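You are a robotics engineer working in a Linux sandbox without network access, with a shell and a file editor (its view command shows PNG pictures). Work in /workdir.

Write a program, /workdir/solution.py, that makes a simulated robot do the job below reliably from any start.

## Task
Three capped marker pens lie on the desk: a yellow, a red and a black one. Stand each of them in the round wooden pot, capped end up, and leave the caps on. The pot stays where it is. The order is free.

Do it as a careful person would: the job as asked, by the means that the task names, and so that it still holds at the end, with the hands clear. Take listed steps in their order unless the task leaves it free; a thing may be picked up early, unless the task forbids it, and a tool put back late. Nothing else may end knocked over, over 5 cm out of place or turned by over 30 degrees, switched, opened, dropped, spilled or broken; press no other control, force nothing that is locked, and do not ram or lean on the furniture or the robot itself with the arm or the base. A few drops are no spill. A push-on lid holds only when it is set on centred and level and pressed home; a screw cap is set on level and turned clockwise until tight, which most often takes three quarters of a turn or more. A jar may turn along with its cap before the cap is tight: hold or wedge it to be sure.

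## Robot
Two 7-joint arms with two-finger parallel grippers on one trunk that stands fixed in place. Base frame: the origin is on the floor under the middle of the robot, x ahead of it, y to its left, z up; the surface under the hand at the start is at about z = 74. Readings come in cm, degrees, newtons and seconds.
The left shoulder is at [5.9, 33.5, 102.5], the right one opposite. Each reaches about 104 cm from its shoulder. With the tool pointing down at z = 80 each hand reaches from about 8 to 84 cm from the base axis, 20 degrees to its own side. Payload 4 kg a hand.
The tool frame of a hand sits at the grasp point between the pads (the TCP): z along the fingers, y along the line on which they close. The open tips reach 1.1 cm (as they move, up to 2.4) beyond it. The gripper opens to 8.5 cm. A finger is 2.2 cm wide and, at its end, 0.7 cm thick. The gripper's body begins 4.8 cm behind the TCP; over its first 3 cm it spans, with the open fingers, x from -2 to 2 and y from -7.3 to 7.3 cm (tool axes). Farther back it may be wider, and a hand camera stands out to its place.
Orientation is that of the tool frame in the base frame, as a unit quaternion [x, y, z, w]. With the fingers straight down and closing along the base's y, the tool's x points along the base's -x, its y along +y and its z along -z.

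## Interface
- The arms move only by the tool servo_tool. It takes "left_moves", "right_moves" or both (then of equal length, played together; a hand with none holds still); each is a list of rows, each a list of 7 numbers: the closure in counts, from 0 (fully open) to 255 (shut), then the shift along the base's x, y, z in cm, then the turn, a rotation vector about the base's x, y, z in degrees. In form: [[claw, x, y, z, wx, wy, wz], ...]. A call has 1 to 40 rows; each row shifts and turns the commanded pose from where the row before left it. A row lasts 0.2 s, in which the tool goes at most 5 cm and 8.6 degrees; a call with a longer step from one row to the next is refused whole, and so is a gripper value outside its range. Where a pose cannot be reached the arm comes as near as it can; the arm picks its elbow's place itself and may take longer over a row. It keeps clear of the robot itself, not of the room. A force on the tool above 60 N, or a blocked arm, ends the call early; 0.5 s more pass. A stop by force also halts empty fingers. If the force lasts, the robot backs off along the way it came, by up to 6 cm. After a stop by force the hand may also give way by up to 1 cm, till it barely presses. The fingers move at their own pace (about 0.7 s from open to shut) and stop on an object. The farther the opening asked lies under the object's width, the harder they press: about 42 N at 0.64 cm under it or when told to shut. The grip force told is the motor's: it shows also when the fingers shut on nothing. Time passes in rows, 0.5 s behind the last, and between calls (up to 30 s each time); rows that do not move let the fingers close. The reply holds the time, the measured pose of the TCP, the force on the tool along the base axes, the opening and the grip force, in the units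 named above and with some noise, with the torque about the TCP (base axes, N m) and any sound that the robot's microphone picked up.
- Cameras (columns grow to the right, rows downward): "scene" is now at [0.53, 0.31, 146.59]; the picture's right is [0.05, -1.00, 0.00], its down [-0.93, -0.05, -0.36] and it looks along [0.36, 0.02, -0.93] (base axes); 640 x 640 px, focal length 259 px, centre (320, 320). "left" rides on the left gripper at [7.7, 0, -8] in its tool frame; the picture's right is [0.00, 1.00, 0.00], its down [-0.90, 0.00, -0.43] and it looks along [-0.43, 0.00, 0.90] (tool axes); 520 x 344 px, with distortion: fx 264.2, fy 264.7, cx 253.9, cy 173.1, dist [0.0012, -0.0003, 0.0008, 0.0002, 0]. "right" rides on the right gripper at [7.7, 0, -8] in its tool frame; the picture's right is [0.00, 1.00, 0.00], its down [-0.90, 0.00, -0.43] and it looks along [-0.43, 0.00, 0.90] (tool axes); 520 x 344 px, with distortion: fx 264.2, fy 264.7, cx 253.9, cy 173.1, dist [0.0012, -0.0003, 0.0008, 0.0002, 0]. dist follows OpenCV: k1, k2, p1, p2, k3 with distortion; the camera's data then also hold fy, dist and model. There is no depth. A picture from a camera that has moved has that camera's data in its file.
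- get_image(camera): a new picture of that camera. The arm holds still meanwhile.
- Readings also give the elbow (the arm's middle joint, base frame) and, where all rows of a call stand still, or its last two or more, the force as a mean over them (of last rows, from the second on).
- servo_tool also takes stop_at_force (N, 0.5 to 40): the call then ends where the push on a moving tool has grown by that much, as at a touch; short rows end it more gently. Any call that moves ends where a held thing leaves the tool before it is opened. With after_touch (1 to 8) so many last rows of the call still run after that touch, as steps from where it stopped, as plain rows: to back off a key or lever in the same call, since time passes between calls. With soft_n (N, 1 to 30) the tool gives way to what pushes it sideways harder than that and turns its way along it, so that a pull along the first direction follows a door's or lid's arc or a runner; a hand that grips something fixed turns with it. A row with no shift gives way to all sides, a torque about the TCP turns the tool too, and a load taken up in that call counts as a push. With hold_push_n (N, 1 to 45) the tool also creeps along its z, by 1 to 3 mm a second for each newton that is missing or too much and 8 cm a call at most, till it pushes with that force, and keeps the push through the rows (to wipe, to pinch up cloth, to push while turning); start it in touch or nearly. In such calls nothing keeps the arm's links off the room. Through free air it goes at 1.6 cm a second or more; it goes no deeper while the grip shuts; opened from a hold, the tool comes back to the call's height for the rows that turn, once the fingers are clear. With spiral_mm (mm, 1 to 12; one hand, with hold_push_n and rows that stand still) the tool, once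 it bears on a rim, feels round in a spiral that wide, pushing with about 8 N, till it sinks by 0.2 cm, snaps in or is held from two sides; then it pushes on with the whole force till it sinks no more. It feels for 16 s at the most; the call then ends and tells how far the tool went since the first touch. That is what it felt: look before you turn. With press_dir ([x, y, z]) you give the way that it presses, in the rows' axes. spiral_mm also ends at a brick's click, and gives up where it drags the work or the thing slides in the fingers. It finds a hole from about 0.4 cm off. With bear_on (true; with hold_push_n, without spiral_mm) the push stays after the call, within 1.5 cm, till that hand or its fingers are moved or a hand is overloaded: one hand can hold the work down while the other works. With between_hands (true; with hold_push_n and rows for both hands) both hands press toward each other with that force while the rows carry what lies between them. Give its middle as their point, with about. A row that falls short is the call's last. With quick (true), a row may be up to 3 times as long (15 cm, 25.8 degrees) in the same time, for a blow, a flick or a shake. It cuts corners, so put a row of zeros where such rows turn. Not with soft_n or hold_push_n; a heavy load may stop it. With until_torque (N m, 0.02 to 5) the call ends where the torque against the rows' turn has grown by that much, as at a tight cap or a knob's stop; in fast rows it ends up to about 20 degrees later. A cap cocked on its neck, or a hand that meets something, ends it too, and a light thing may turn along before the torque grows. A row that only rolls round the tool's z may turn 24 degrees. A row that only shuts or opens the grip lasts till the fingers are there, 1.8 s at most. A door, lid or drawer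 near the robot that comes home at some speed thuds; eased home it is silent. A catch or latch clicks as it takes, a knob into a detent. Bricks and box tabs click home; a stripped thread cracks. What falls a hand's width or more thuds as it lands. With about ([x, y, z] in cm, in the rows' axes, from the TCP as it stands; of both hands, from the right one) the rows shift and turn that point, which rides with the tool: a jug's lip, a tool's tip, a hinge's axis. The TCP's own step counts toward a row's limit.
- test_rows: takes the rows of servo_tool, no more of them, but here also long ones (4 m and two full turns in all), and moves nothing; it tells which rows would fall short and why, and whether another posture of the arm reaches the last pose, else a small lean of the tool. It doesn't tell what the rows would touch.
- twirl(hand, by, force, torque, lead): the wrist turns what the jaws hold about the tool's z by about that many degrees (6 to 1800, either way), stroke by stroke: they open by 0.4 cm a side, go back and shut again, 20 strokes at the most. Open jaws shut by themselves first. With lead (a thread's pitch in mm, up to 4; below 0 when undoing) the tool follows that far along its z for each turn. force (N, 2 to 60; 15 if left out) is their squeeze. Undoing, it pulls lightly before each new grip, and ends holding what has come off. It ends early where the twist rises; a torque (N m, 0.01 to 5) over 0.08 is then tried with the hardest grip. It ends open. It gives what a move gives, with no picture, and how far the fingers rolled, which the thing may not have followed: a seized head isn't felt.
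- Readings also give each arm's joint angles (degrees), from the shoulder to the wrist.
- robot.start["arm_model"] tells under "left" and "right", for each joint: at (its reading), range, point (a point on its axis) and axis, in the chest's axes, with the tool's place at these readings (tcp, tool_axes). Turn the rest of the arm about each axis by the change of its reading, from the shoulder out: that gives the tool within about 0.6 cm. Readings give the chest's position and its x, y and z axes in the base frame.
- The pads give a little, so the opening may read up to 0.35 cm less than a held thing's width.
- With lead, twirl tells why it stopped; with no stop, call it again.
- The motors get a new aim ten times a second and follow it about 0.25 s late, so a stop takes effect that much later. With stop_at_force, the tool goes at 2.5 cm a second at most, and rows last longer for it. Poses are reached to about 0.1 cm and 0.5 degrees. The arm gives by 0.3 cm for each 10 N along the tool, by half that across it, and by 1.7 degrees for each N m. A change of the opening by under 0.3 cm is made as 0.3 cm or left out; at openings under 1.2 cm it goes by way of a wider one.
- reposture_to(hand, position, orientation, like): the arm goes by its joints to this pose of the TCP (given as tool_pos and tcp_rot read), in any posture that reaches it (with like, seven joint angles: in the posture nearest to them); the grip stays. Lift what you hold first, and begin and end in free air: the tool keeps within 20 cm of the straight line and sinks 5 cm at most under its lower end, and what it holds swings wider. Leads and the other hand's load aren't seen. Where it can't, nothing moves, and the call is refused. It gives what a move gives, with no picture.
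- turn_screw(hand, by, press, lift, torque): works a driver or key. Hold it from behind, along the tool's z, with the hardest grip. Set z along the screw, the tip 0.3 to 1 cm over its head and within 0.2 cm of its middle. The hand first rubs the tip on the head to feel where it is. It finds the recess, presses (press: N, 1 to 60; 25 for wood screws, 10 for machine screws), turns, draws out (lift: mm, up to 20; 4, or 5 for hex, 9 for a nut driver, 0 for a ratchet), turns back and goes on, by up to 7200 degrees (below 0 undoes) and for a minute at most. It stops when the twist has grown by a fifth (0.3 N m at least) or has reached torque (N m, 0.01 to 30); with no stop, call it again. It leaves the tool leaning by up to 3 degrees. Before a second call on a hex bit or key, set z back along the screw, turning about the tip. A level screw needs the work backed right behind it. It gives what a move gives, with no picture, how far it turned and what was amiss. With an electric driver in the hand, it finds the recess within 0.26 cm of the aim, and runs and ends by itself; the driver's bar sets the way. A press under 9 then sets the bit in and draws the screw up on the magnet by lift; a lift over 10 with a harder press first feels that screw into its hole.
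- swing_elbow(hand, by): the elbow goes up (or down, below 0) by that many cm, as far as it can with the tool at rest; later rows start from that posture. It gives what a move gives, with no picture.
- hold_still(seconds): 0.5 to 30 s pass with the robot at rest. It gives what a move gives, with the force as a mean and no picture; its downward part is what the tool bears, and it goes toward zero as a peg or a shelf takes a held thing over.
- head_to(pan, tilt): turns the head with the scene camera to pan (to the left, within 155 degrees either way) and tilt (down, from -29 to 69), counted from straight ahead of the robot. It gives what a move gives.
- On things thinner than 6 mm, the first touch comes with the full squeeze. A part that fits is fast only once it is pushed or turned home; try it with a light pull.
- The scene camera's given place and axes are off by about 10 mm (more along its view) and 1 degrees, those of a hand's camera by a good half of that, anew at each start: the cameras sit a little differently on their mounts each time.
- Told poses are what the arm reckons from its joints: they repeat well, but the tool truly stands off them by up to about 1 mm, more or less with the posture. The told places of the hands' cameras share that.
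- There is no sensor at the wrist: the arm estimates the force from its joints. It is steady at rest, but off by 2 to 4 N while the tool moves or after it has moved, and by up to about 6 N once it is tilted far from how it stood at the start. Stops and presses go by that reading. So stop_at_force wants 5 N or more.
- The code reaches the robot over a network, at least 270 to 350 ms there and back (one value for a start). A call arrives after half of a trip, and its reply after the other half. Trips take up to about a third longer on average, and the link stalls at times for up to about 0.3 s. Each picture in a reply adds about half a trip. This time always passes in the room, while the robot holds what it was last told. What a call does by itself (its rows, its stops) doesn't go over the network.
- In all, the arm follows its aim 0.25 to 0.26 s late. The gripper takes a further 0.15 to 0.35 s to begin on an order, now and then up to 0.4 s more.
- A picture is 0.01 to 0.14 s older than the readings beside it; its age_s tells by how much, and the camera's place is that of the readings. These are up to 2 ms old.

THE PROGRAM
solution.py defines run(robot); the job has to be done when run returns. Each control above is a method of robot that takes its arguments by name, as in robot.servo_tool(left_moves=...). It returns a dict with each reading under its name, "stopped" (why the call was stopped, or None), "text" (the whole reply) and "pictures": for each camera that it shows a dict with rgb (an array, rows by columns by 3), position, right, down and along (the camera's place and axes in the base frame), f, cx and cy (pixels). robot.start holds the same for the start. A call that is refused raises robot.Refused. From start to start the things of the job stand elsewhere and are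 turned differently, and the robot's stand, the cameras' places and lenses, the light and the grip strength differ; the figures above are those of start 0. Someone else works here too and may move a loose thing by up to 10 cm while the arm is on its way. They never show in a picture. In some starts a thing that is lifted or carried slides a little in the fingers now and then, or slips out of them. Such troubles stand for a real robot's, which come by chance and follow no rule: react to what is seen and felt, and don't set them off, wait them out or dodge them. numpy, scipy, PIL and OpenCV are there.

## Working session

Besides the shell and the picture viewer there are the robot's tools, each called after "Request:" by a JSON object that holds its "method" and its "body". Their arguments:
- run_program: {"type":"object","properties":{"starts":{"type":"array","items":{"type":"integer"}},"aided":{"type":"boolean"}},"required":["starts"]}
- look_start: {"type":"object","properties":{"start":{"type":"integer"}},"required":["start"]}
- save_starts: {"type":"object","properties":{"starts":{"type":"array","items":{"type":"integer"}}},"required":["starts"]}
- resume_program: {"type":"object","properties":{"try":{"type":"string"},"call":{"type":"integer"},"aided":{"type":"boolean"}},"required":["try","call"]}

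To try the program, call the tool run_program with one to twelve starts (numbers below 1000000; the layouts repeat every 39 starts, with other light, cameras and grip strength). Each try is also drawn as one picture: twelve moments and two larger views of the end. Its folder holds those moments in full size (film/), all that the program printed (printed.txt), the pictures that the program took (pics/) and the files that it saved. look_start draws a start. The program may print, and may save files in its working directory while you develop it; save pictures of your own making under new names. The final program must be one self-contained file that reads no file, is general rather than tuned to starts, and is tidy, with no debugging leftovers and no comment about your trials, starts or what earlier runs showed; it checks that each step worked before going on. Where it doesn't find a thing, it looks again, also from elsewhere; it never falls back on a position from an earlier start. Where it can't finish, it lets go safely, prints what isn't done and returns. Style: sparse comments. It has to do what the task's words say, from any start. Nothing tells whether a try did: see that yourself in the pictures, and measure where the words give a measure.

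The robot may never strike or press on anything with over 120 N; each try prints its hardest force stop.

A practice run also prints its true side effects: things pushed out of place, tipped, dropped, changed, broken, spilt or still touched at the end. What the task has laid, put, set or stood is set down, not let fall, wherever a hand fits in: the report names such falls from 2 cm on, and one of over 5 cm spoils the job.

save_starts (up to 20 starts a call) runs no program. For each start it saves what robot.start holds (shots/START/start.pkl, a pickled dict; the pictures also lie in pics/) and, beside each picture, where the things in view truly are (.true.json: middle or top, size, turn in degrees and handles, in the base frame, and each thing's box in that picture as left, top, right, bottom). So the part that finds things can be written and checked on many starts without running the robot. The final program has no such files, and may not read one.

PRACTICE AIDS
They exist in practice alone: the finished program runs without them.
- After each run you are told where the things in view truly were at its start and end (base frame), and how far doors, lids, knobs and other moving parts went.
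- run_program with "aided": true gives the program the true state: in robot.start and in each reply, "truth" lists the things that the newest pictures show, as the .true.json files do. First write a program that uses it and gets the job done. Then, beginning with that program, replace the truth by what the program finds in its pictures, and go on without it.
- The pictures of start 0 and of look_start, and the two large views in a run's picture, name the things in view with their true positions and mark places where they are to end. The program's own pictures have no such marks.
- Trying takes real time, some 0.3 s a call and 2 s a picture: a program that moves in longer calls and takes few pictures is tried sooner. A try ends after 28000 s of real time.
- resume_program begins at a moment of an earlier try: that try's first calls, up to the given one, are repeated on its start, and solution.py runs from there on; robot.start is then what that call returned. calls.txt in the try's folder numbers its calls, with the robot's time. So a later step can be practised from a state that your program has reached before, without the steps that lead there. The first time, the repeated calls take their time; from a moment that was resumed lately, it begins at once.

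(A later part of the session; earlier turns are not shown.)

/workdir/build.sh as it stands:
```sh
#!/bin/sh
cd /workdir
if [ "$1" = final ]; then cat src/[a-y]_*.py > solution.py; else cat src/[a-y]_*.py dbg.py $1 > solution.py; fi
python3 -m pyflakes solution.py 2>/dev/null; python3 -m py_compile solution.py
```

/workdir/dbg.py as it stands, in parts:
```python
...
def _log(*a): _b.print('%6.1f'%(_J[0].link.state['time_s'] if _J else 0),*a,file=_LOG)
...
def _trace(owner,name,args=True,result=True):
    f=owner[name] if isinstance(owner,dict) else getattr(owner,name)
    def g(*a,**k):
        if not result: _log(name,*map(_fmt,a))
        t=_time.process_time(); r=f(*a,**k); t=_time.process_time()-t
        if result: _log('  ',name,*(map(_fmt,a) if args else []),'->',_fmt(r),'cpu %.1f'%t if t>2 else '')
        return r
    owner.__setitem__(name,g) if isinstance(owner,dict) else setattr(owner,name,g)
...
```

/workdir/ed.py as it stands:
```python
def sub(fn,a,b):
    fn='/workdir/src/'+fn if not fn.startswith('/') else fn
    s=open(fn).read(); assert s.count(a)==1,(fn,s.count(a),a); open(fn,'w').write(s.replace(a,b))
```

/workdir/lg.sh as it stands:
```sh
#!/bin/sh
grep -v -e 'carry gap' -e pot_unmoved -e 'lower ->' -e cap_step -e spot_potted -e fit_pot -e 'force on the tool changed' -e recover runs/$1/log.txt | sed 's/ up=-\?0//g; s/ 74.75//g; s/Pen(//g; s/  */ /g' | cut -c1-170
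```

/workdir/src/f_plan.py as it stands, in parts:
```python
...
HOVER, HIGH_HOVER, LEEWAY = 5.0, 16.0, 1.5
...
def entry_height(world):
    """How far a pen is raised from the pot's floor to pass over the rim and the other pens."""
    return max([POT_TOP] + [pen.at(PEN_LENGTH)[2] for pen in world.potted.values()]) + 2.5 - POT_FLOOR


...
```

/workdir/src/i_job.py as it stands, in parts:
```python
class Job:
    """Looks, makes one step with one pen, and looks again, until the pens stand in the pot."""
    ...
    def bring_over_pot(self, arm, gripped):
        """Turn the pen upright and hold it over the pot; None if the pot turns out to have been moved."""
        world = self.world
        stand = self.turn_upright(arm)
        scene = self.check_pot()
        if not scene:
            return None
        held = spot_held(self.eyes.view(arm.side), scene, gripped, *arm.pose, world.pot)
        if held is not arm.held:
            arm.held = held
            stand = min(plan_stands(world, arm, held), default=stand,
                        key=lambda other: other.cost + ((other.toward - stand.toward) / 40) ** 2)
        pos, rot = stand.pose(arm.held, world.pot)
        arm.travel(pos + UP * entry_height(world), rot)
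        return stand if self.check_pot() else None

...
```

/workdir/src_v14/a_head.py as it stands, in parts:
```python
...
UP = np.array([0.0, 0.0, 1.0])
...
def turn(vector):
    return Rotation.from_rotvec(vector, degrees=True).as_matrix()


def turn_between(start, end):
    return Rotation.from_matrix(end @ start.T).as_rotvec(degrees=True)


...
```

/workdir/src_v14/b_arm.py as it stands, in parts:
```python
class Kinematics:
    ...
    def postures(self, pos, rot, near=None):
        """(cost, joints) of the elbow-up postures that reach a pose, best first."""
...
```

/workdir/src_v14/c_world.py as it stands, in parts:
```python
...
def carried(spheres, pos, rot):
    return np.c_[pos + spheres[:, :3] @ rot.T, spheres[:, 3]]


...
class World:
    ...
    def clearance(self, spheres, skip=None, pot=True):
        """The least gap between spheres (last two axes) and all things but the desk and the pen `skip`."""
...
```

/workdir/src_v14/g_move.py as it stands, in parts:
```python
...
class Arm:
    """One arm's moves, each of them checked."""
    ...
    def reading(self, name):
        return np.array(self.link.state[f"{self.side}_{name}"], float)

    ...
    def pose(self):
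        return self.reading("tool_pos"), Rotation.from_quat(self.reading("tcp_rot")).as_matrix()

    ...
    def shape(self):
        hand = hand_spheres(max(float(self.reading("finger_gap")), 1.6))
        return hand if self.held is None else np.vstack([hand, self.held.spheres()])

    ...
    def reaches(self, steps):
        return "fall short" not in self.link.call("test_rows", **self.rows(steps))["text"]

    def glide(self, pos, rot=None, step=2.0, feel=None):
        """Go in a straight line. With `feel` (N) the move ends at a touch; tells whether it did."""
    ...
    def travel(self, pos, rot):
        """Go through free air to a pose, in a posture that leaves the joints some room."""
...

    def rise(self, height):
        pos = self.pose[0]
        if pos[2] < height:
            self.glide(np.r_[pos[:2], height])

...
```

```bash
cd /workdir && cp -r src src_v15 && python3 - <<'E'
from ed import sub
sub('g_move.py','''    def rise(self, height):
''','''    def must_unwind(self, pos, rot):
        """Whether a joint would have to turn the long way round to take the arm to a pose."""
        joints = self.reading("joint angles")
        return all(np.abs(posture - joints).max() > 150 for _, posture in self.kin.postures(pos, rot, joints)[:1])

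    def lift_across(self, pos, rot, onward):
        """Go straight up and across to a pose, if that way is clear and leads on to `onward`; tells whether it did."""
        here, axes = self.pose
        corner, spin = np.r_[here[:2], pos[2]], turn_between(axes, rot)
        poses = [(point, axes) for point in np.linspace(here, corner, 9)]
        poses += [(corner + share * (pos - corner), turn(share * spin) @ axes) for share in np.linspace(0, 1, 21)]
        gaps = self.world.clearance(np.array([carried(self.shape(), *pose) for pose in poses]), self.held.colour)
        steps = np.c_[np.diff([here, corner, pos, onward], axis=0), np.outer([0, 1, 0], spin)]
        if gaps.min() < min(LEEWAY, gaps[0] - 0.2) or not self.reaches(steps):
            return False
        self.glide(corner)
        self.glide(pos, rot)
        return True

    def rise(self, height):
''')
sub('i_job.py','''        arm.travel(pos + UP * entry_height(world), rot)
        return stand''','''        above = pos + UP * entry_height(world)
        if not (arm.must_unwind(above, rot) and arm.lift_across(above, rot, onward=pos - UP * 1.5)):
            arm.travel(above, rot)
        return stand''')
E
cat > x_hop.py <<'E'
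_mu=Arm.must_unwind
def _m(self,*a):
    _log('must_unwind',_mu(self,*a),self.reading('joint angles')); return True
Arm.must_unwind=_m
_trace(Arm,'lift_across',args=False)
_pi=Job.put_in
def _p(self,arm,stand):
    _log('joints',arm.reading('joint angles')); r=_pi(self,arm,stand); _log('joints',arm.reading('joint angles'),r); return r
Job.put_in=_p
E
./build.sh x_hop.py; awk 'length>120' src/*.py | wc -l
```

```text
0
```

Request:
{"method": "run_program", "body": {"starts": [402,408,404,401], "aided": true}}

```text
start 402: the program ran to its end; ended at 507 s after 218 calls; force stops 0; side effects: none; picture: runs/024_start402/film.png
truly, at the start (base frame, cm): marker pen middle [35.0, 20.9, 74.7], turned 0.0 degrees; pen pot top [43.0, 10.0, 75.2], turned 0.0 degrees; marker pen middle [35.8, -10.5, 74.7], turned -1.0 degrees; marker pen middle [25.9, -15.6, 74.7], turned 0.0 degrees; tablet computer middle [55.7, 17.7, 84.1], turned -89.0 degrees; toy elephant middle [70.4, -13.4, 84.7], turned -70.0 degrees; burl pen pot middle [43.0, 10.0, 79.1], turned 0.0 degrees; audio interface monitor knob middle [66.1, -16.0, 78.2], turned to 135.0 degrees (shut 0.0, open 270.0); near screen middle [71.7, -18.5, 113.6], turned -103.0 degrees; audio interface phantom switch middle [65.6, -8.5, 78.0], turned to -0.0 degrees (shut 0.0, open 50.0); audio interface gain knob middle [66.1, -4.0, 78.2], turned to 0.0 degrees (shut 0.0, open 270.0); interface lead middle [60.8, -5.3, 74.5]; computer mouse middle [42.4, -29.1, 76.5], turned -150.0 degrees; marker cap middle [35.0, 15.0, 74.8], turned 0.0 degrees; marker cap middle [35.7, -16.4, 74.8], turned -1.0 degrees; audio interface middle [73.5, -10.0, 77.5], turned -90.0 degrees
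truly, at the end (base frame, cm): marker pen middle [44.8, 7.8, 81.3], turned -170.0 degrees; pen pot top [43.0, 10.0, 75.2], turned 0.0 degrees; marker pen middle [43.6, 12.7, 81.3], turned -88.0 degrees; headphones middle [39.1, 56.5, 78.6], turned -160.0 degrees; far screen middle [71.2, 36.7, 113.6], turned -74.0 degrees; mug middle [57.8, 48.2, 80.8], turned -55.0 degrees; marker cap middle [44.0, 14.2, 86.9], turned -88.0 degrees; computer mouse middle [42.4, -29.1, 76.5], turned -150.0 degrees; mouse mat middle [38.4, -27.6, 74.1], turned -4.0 degrees; tablet computer middle [55.7, 17.7, 84.1], turned -89.0 degrees; marker cap middle [39.6, 7.7, 87.1], turned 179.0 degrees; three-way outlet splitter middle [60.2, -46.9, 75.4], turned 8.0 degrees; near screen middle [71.7, -18.5, 113.6], turned -103.0 degrees; marker cap middle [45.4, 6.6, 87.0], turned -170.0 degrees; burl pen pot middle [43.0, 10.0, 79.1], turned 0.0 degrees
truly, parts that move: audio interface monitor knob turns from 0 (shut) to 270 (open) degrees: 135 at the start, 135 to 135 on the way, 135 at the end; audio interface phantom switch turns from 0 (shut) to 50 (open) degrees: -0 at the start, -0 to -0 on the way, -0 at the end; audio interface gain knob turns from 0 (shut) to 270 (open) degrees: 0 at the start, 0 to 0 on the way, 0 at the end
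the red pen slipped out of the fingers; looking again
the yellow pen slipped out of the fingers; looking again
all three pens stand in the pot

start 408: the program ran to its end; ended at 436 s after 181 calls; force stops 0; side effects: none; picture: runs/024_start408/film.png
truly, at the start (base frame, cm): marker pen middle [35.0, 15.9, 74.7], turned 0.0 degrees; pen pot top [43.0, 5.0, 75.2], turned 0.0 degrees; marker pen middle [35.8, -15.5, 74.7], turned -1.0 degrees; marker pen middle [25.9, -20.6, 74.7], turned 0.0 degrees; tablet computer middle [55.7, 12.7, 84.1], turned -89.0 degrees; computer mouse middle [42.4, -34.1, 76.5], turned -150.0 degrees; near screen middle [71.7, -23.5, 113.6], turned -103.0 degrees; burl pen pot middle [43.0, 5.0, 79.1], turned 0.0 degrees; toy elephant middle [70.4, -18.4, 84.7], turned -70.0 degrees; audio interface monitor knob middle [66.1, -21.0, 78.2], turned to 135.0 degrees (shut 0.0, open 270.0); mouse mat middle [38.4, -32.6, 74.1], turned -4.0 degrees; three-way outlet splitter middle [60.2, -51.9, 75.4], turned 8.0 degrees; marker cap middle [35.0, 10.0, 74.8], turned 0.0 degrees; audio interface phantom switch middle [65.6, -13.5, 78.0], turned to -0.0 degrees (shut 0.0, open 50.0); marker cap middle [35.7, -21.4, 74.8], turned -1.0 degrees; far screen middle [71.2, 31.7, 113.6], turned -74.0 degrees
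truly, at the end (base frame, cm): marker pen middle [40.5, 3.6, 81.3], turned 179.0 degrees; pen pot top [43.0, 5.0, 75.2], turned 0.0 degrees; marker pen middle [43.7, 7.8, 81.3], turned -171.0 degrees; marker pen middle [44.6, 2.8, 81.3], turned 143.0 degrees; headphones middle [39.1, 51.5, 78.6], turned -160.0 degrees; little desk lamp middle [59.8, 61.0, 101.7], turned 0.0 degrees; computer mouse middle [42.4, -34.1, 76.5], turned -150.0 degrees; mug middle [57.8, 43.2, 80.8], turned -55.0 degrees; far screen middle [71.2, 31.7, 113.6], turned -74.0 degrees; mouse mat middle [38.4, -32.6, 74.1], turned -4.0 degrees; near screen middle [71.7, -23.5, 113.6], turned -103.0 degrees; marker cap middle [44.3, 9.0, 87.0], turned -171.0 degrees; three-way outlet splitter middle [60.2, -51.9, 75.4], turned 8.0 degrees; tablet computer middle [55.7, 12.7, 84.1], turned -89.0 degrees; marker cap middle [39.5, 2.8, 87.1], turned 179.0 degrees
truly, parts that move: audio interface monitor knob turns from 0 (shut) to 270 (open) degrees: 135 at the start, 135 to 135 on the way, 135 at the end; audio interface phantom switch turns from 0 (shut) to 50 (open) degrees: -0 at the start, -0 to -0 on the way, -0 at the end; audio interface gain knob turns from 0 (shut) to 270 (open) degrees: 0 at the start, 0 to 0 on the way, 0 at the end
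all three pens stand in the pot

start 404: the program ran to its end; ended at 441 s after 179 calls; force stops 0; side effects: none; picture: runs/024_start404/film.png
truly, at the start (base frame, cm): marker pen middle [40.0, 20.9, 74.7], turned 0.0 degrees; marker pen middle [40.8, -10.5, 74.7], turned -1.0 degrees; marker pen middle [30.9, -15.6, 74.7], turned 0.0 degrees; tablet power button middle [64.2, 28.7, 94.1], slid to -0.0 (shut 0.0, open 0.1); tablet computer middle [60.7, 17.7, 84.1], turned -89.0 degrees; burl pen pot middle [48.0, 10.0, 79.1], turned 0.0 degrees; near screen middle [76.7, -18.5, 113.6], turned -103.0 degrees; far screen middle [76.2, 36.7, 113.6], turned -74.0 degrees; mug middle [62.8, 48.2, 80.8], turned -55.0 degrees; marker cap middle [40.0, 15.0, 74.8], turned 0.0 degrees; toy elephant middle [75.4, -13.4, 84.7], turned -70.0 degrees; marker cap middle [40.7, -16.4, 74.8], turned -1.0 degrees; computer mouse middle [47.4, -29.1, 76.5], turned -150.0 degrees; audio interface monitor knob middle [71.1, -16.0, 78.2], turned to 135.0 degrees (shut 0.0, open 270.0); audio interface phantom switch middle [70.6, -8.5, 78.0], turned to -0.0 degrees (shut 0.0, open 50.0); mouse mat middle [43.4, -27.6, 74.1], turned -4.0 degrees
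truly, at the end (base frame, cm): marker pen middle [49.7, 7.7, 81.3], turned 167.0 degrees; marker pen middle [47.4, 12.8, 81.3], turned -170.0 degrees; tablet power button middle [64.2, 28.7, 94.1], slid to -0.0 (shut 0.0, open 0.1); headphones middle [44.1, 56.5, 78.6], turned -160.0 degrees; marker cap middle [47.1, 14.0, 87.1], turned -170.0 degrees; computer mouse middle [47.4, -29.1, 76.5], turned -150.0 degrees; mouse mat middle [43.4, -27.6, 74.1], turned -4.0 degrees; mug middle [62.8, 48.2, 80.8], turned -55.0 degrees; far screen middle [76.2, 36.7, 113.6], turned -74.0 degrees; little desk lamp middle [64.8, 66.0, 101.7], turned 0.0 degrees; marker cap middle [44.6, 7.6, 87.1], turned 179.0 degrees; tablet computer middle [60.7, 17.7, 84.1], turned -89.0 degrees; marker cap middle [50.2, 6.4, 87.0], turned 167.0 degrees; three-way outlet splitter middle [65.2, -46.9, 75.4], turned 8.0 degrees
truly, parts that move: tablet power button slides from 0 (shut) to 1 (open) mm: -0 at the start, -0 to -0 on the way, -0 at the end; audio interface monitor knob turns from 0 (shut) to 270 (open) degrees: 135 at the start, 135 to 135 on the way, 135 at the end; audio interface phantom switch turns from 0 (shut) to 50 (open) degrees: -0 at the start, -0 to -0 on the way, -0 at the end; audio interface gain knob turns from 0 (shut) to 270 (open) degrees: 0 at the start, 0 to 0 on the way, 0 at the end
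all three pens stand in the pot

start 401: the program ran to its end; ended at 366 s after 147 calls; force stops 0; side effects: none; picture: runs/024_start401/film.png
truly, at the start (base frame, cm): marker pen middle [40.0, 10.9, 74.7], turned 0.0 degrees; pen pot top [34.6, -5.8, 75.2], turned -99.0 degrees; marker pen middle [40.8, -20.5, 74.7], turned -1.0 degrees; marker pen middle [30.9, -25.6, 74.7], turned 0.0 degrees; tablet computer middle [60.7, 7.7, 84.1], turned -89.0 degrees; marker cap middle [40.0, 5.0, 74.8], turned 0.0 degrees; computer mouse middle [47.4, -39.1, 76.5], turned -150.0 degrees; burl pen pot middle [34.6, -5.8, 79.1], turned -99.0 degrees; mouse mat middle [43.4, -37.6, 74.1], turned -4.0 degrees; marker cap middle [40.7, -26.4, 74.8], turned -1.0 degrees; near screen middle [76.7, -28.5, 113.6], turned -103.0 degrees; audio interface monitor knob middle [71.1, -26.0, 78.2], turned to 135.0 degrees (shut 0.0, open 270.0); toy elephant middle [75.4, -23.4, 84.7], turned -70.0 degrees; three-way outlet splitter middle [65.2, -56.9, 75.4], turned 8.0 degrees; marker cap middle [30.9, -31.5, 74.8], turned 0.0 degrees; interface lead middle [65.8, -15.3, 74.5]
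truly, at the end (base frame, cm): marker pen middle [37.3, -6.9, 81.3], turned -164.0 degrees; pen pot top [34.6, -5.8, 75.2], turned -99.0 degrees; marker pen middle [33.0, -8.1, 81.3], turned -146.0 degrees; marker pen middle [35.0, -3.0, 81.3], turned -178.0 degrees; headphones middle [44.1, 46.5, 78.6], turned -160.0 degrees; little desk lamp middle [64.8, 56.0, 101.7], turned 0.0 degrees; computer mouse middle [47.4, -39.1, 76.5], turned -150.0 degrees; mouse mat middle [43.4, -37.6, 74.1], turned -4.0 degrees; mug middle [62.8, 38.2, 80.8], turned -55.0 degrees; marker cap middle [32.3, -9.4, 87.0], turned -146.0 degrees; marker cap middle [38.2, -7.7, 87.1], turned -164.0 degrees; near screen middle [76.7, -28.5, 113.6], turned -103.0 degrees; far screen middle [76.2, 26.7, 113.6], turned -74.0 degrees
truly, parts that move: audio interface monitor knob turns from 0 (shut) to 270 (open) degrees: 135 at the start, 135 to 135 on the way, 135 at the end; audio interface phantom switch turns from 0 (shut) to 50 (open) degrees: -0 at the start, -0 to -0 on the way, -0 at the end; audio interface gain knob turns from 0 (shut) to 270 (open) degrees: 0 at the start, 0 to 0 on the way, 0 at the end
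all three pens stand in the pot
```

```bash
cd /workdir && cp cand_v2.py solution.py; for r in $(ls runs | grep ^024); do echo $r; ./lg.sh $r | grep -e must_unw -e lift_ac -e joints -e PRINT -e short -e REFUSED -e '!' -e put_in; done
```

```text
024_start401
 121.7 must_unwind False [ -8.4 29.3 19.6 107.5 -46.3 73.7 -37.3]
 128.4 lift_across -> True 
 128.4 joints [ 20.2 8.5 5. 123.1 -54.1 51.2 -69. ]
 128.4 put_in right Stand(90 90 c=0.4)
 144.1 joints [ 16. 9.1 5.4 125.5 -54.5 52. -63.2] True
 196.9 must_unwind False [-17.4 58.2 6.9 89. -55.3 95.8 -16.5]
 203.8 lift_across -> True 
 203.8 joints [ -7.7 25.6 3.4 124.8 -62. 86.5 -18.9]
 203.8 put_in right Stand(105 225 c=0.4)
 221.8 joints [-11.6 38.8 5.9 124.9 -59. 83.5 -5.1] True
 308.8 must_unwind False [ 25.2 47.3 2.2 98.7 -75.6 63.8 -46.9]
 315.6 lift_across -> True 
 315.6 joints [ 6.7 24.6 10.7 107.5 -56.4 86.7 -50.2]
 315.6 put_in right Stand(105 -15 c=0.4)
 333.7 joints [ 2.8 33.4 11.7 109.8 -55.8 83.5 -38.1] True
 365.3 PRINT all three pens stand in the pot
024_start402
 101.9 ! servo_tool stopped in row 3 (right hand): the held thing left the tool; the commanded [] [array([ 38.81, -13.67, 79.22])] [array([-1.2, 0.1, 0.3])]
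 101.9 PRINT the red pen slipped out of the fingers; looking again
 152.0 must_unwind False [ -2.8 37.7 15.4 137.8 -87.5 69.7 -5.7]
 158.8 lift_across -> True 
 158.8 joints [ 32.2 24.7 1.8 121.4 -111.7 41.7 -37. ]
 158.8 put_in right Stand(75 75 c=0.0)
 175.0 joints [ 29.3 26.3 3.8 127.6 -114.6 47.5 -27.8] True
 267.6 must_unwind False [ -7.6 37.5 3.4 133.1 -79.1 62.9 -2.3]
 274.4 lift_across -> True 
 274.4 joints [ 15.3 18.4 -7.9 118.7 -83.6 48.5 -44.5]
 274.4 put_in right Stand(90 210 c=0.1)
 292.6 joints [ 11. 26.8 -6.5 126.2 -92.2 51.2 -23.6] True
 383.7 ! servo_tool stopped in row 4 (right hand): the held thing left the tool; the commanded [] [array([33.42, 21.3 , 79.29])] [array([-1.1, -0.5, -0.7])]
 383.7 PRINT the yellow pen slipped out of the fingers; looking again
 451.5 must_unwind True [ 35.9 62.5 -46.8 100.7 173.8 35.3 40.4]
 459.6 lift_across -> True 
 459.6 joints [-30.1 53.1 -81.1 119.5 156.3 1.4 75.3]
 459.6 put_in right Stand(75 -45 c=0.7)
 477.3 joints [-33.4 67.8 -80.2 126.3 146.6 10.1 99. ] True
 506.8 PRINT all three pens stand in the pot
024_start404
 109.1 must_unwind False [-11.3 33.3 -2.9 132.8 -87.4 52.5 -14.2]
 116.2 lift_across -> True 
 116.2 joints [ 19.1 26.7 -15.5 112. -94.6 27.6 -50.2]
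 116.2 put_in right Stand(75 95 c=0.3)
 132.4 joints [ 17.5 26.9 -12.6 117.8 -101.5 31.7 -39.4] True
 246.3 must_unwind False [ -7.3 46.4 2.2 116.5 -78. 70.3 -10.2]
 253.0 lift_across -> True 
 253.0 joints [ 11.9 27. -6.3 113.2 -87.7 56.7 -36.8]
 253.0 put_in right Stand(90 210 c=0.1)
 271.1 joints [ 8.1 35.7 -4.4 118.8 -91.7 60.1 -20. ] True
 374.6 must_unwind False [ 28.2 58.8 -46.7 97.9 -9.4 -19.9 -135.5]
 382.5 lift_across -> True 
 382.5 joints [ -25.3 47.1 -72.8 106.3 -9.1 14.1 -122.7]
 382.5 put_in right Stand(75 -45 c=0.7)
 400.2 joints [ -28.5 55.4 -70.5 113.8 -8.6 6.5 -112.8] True
 440.9 PRINT all three pens stand in the pot
024_start408
 119.0 must_unwind False [-17.4 31.1 4.2 137.6 -76.7 58. -13.1]
 125.6 lift_across -> True 
 125.6 joints [ 15.6 20.7 -12.6 121.4 -94.3 33.7 -48.7]
 125.6 put_in right Stand(75 75 c=0.0)
 141.5 joints [ 13.3 21.7 -10.1 126.6 -98.6 37.6 -39.1] True
 238.9 must_unwind False [ 36.1 53.4 -28. 94.2 -133.1 18.7 -1.1]
 246.8 lift_across -> True 
 246.8 joints [ -37.2 61.7 -98. 120. -124.8 -23.2 15.2]
 246.8 put_in right Stand(90 210 c=0.2)
 264.8 joints [ -40.7 67.5 -88.6 127. -113.2 -16.1 14.2] True
 305.6 short right hand would fall short: row 8 (row 8: joint 6, 7 at its end (1 is at the shoulder); short by 1.4 cm and 3.0 degrees; another posture of the arm reaches 
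 306.9 REFUSED reposture_to it found no way there; nothing moved
 378.4 must_unwind False [ -9.3 40.4 12.4 122. -75.3 71.1 -26.3]
 384.9 lift_across -> True 
 384.9 joints [ 16.5 18.2 5. 118.3 -83. 55. -60.5]
 384.9 put_in right Stand(75 -45 c=0.3)
 402.2 joints [ 11. 26.6 5.1 126.1 -90.5 57.6 -40.1] True
 436.2 PRINT all three pens stand in the pot
```

```bash
cd /workdir && ./build.sh final && cp solution.py cand_v3.py && awk 'length>120' solution.py | wc -l && grep -n -e 'open(' -e pickle -e truth -e '_log' -e '#' solution.py; ls runs | grep -c -E 'start5[0-9][0-9]$'
```

```text
0
1134:# x, y toward the arm's own side, height over the desk, lean, bearing toward the arm's own side
0
```

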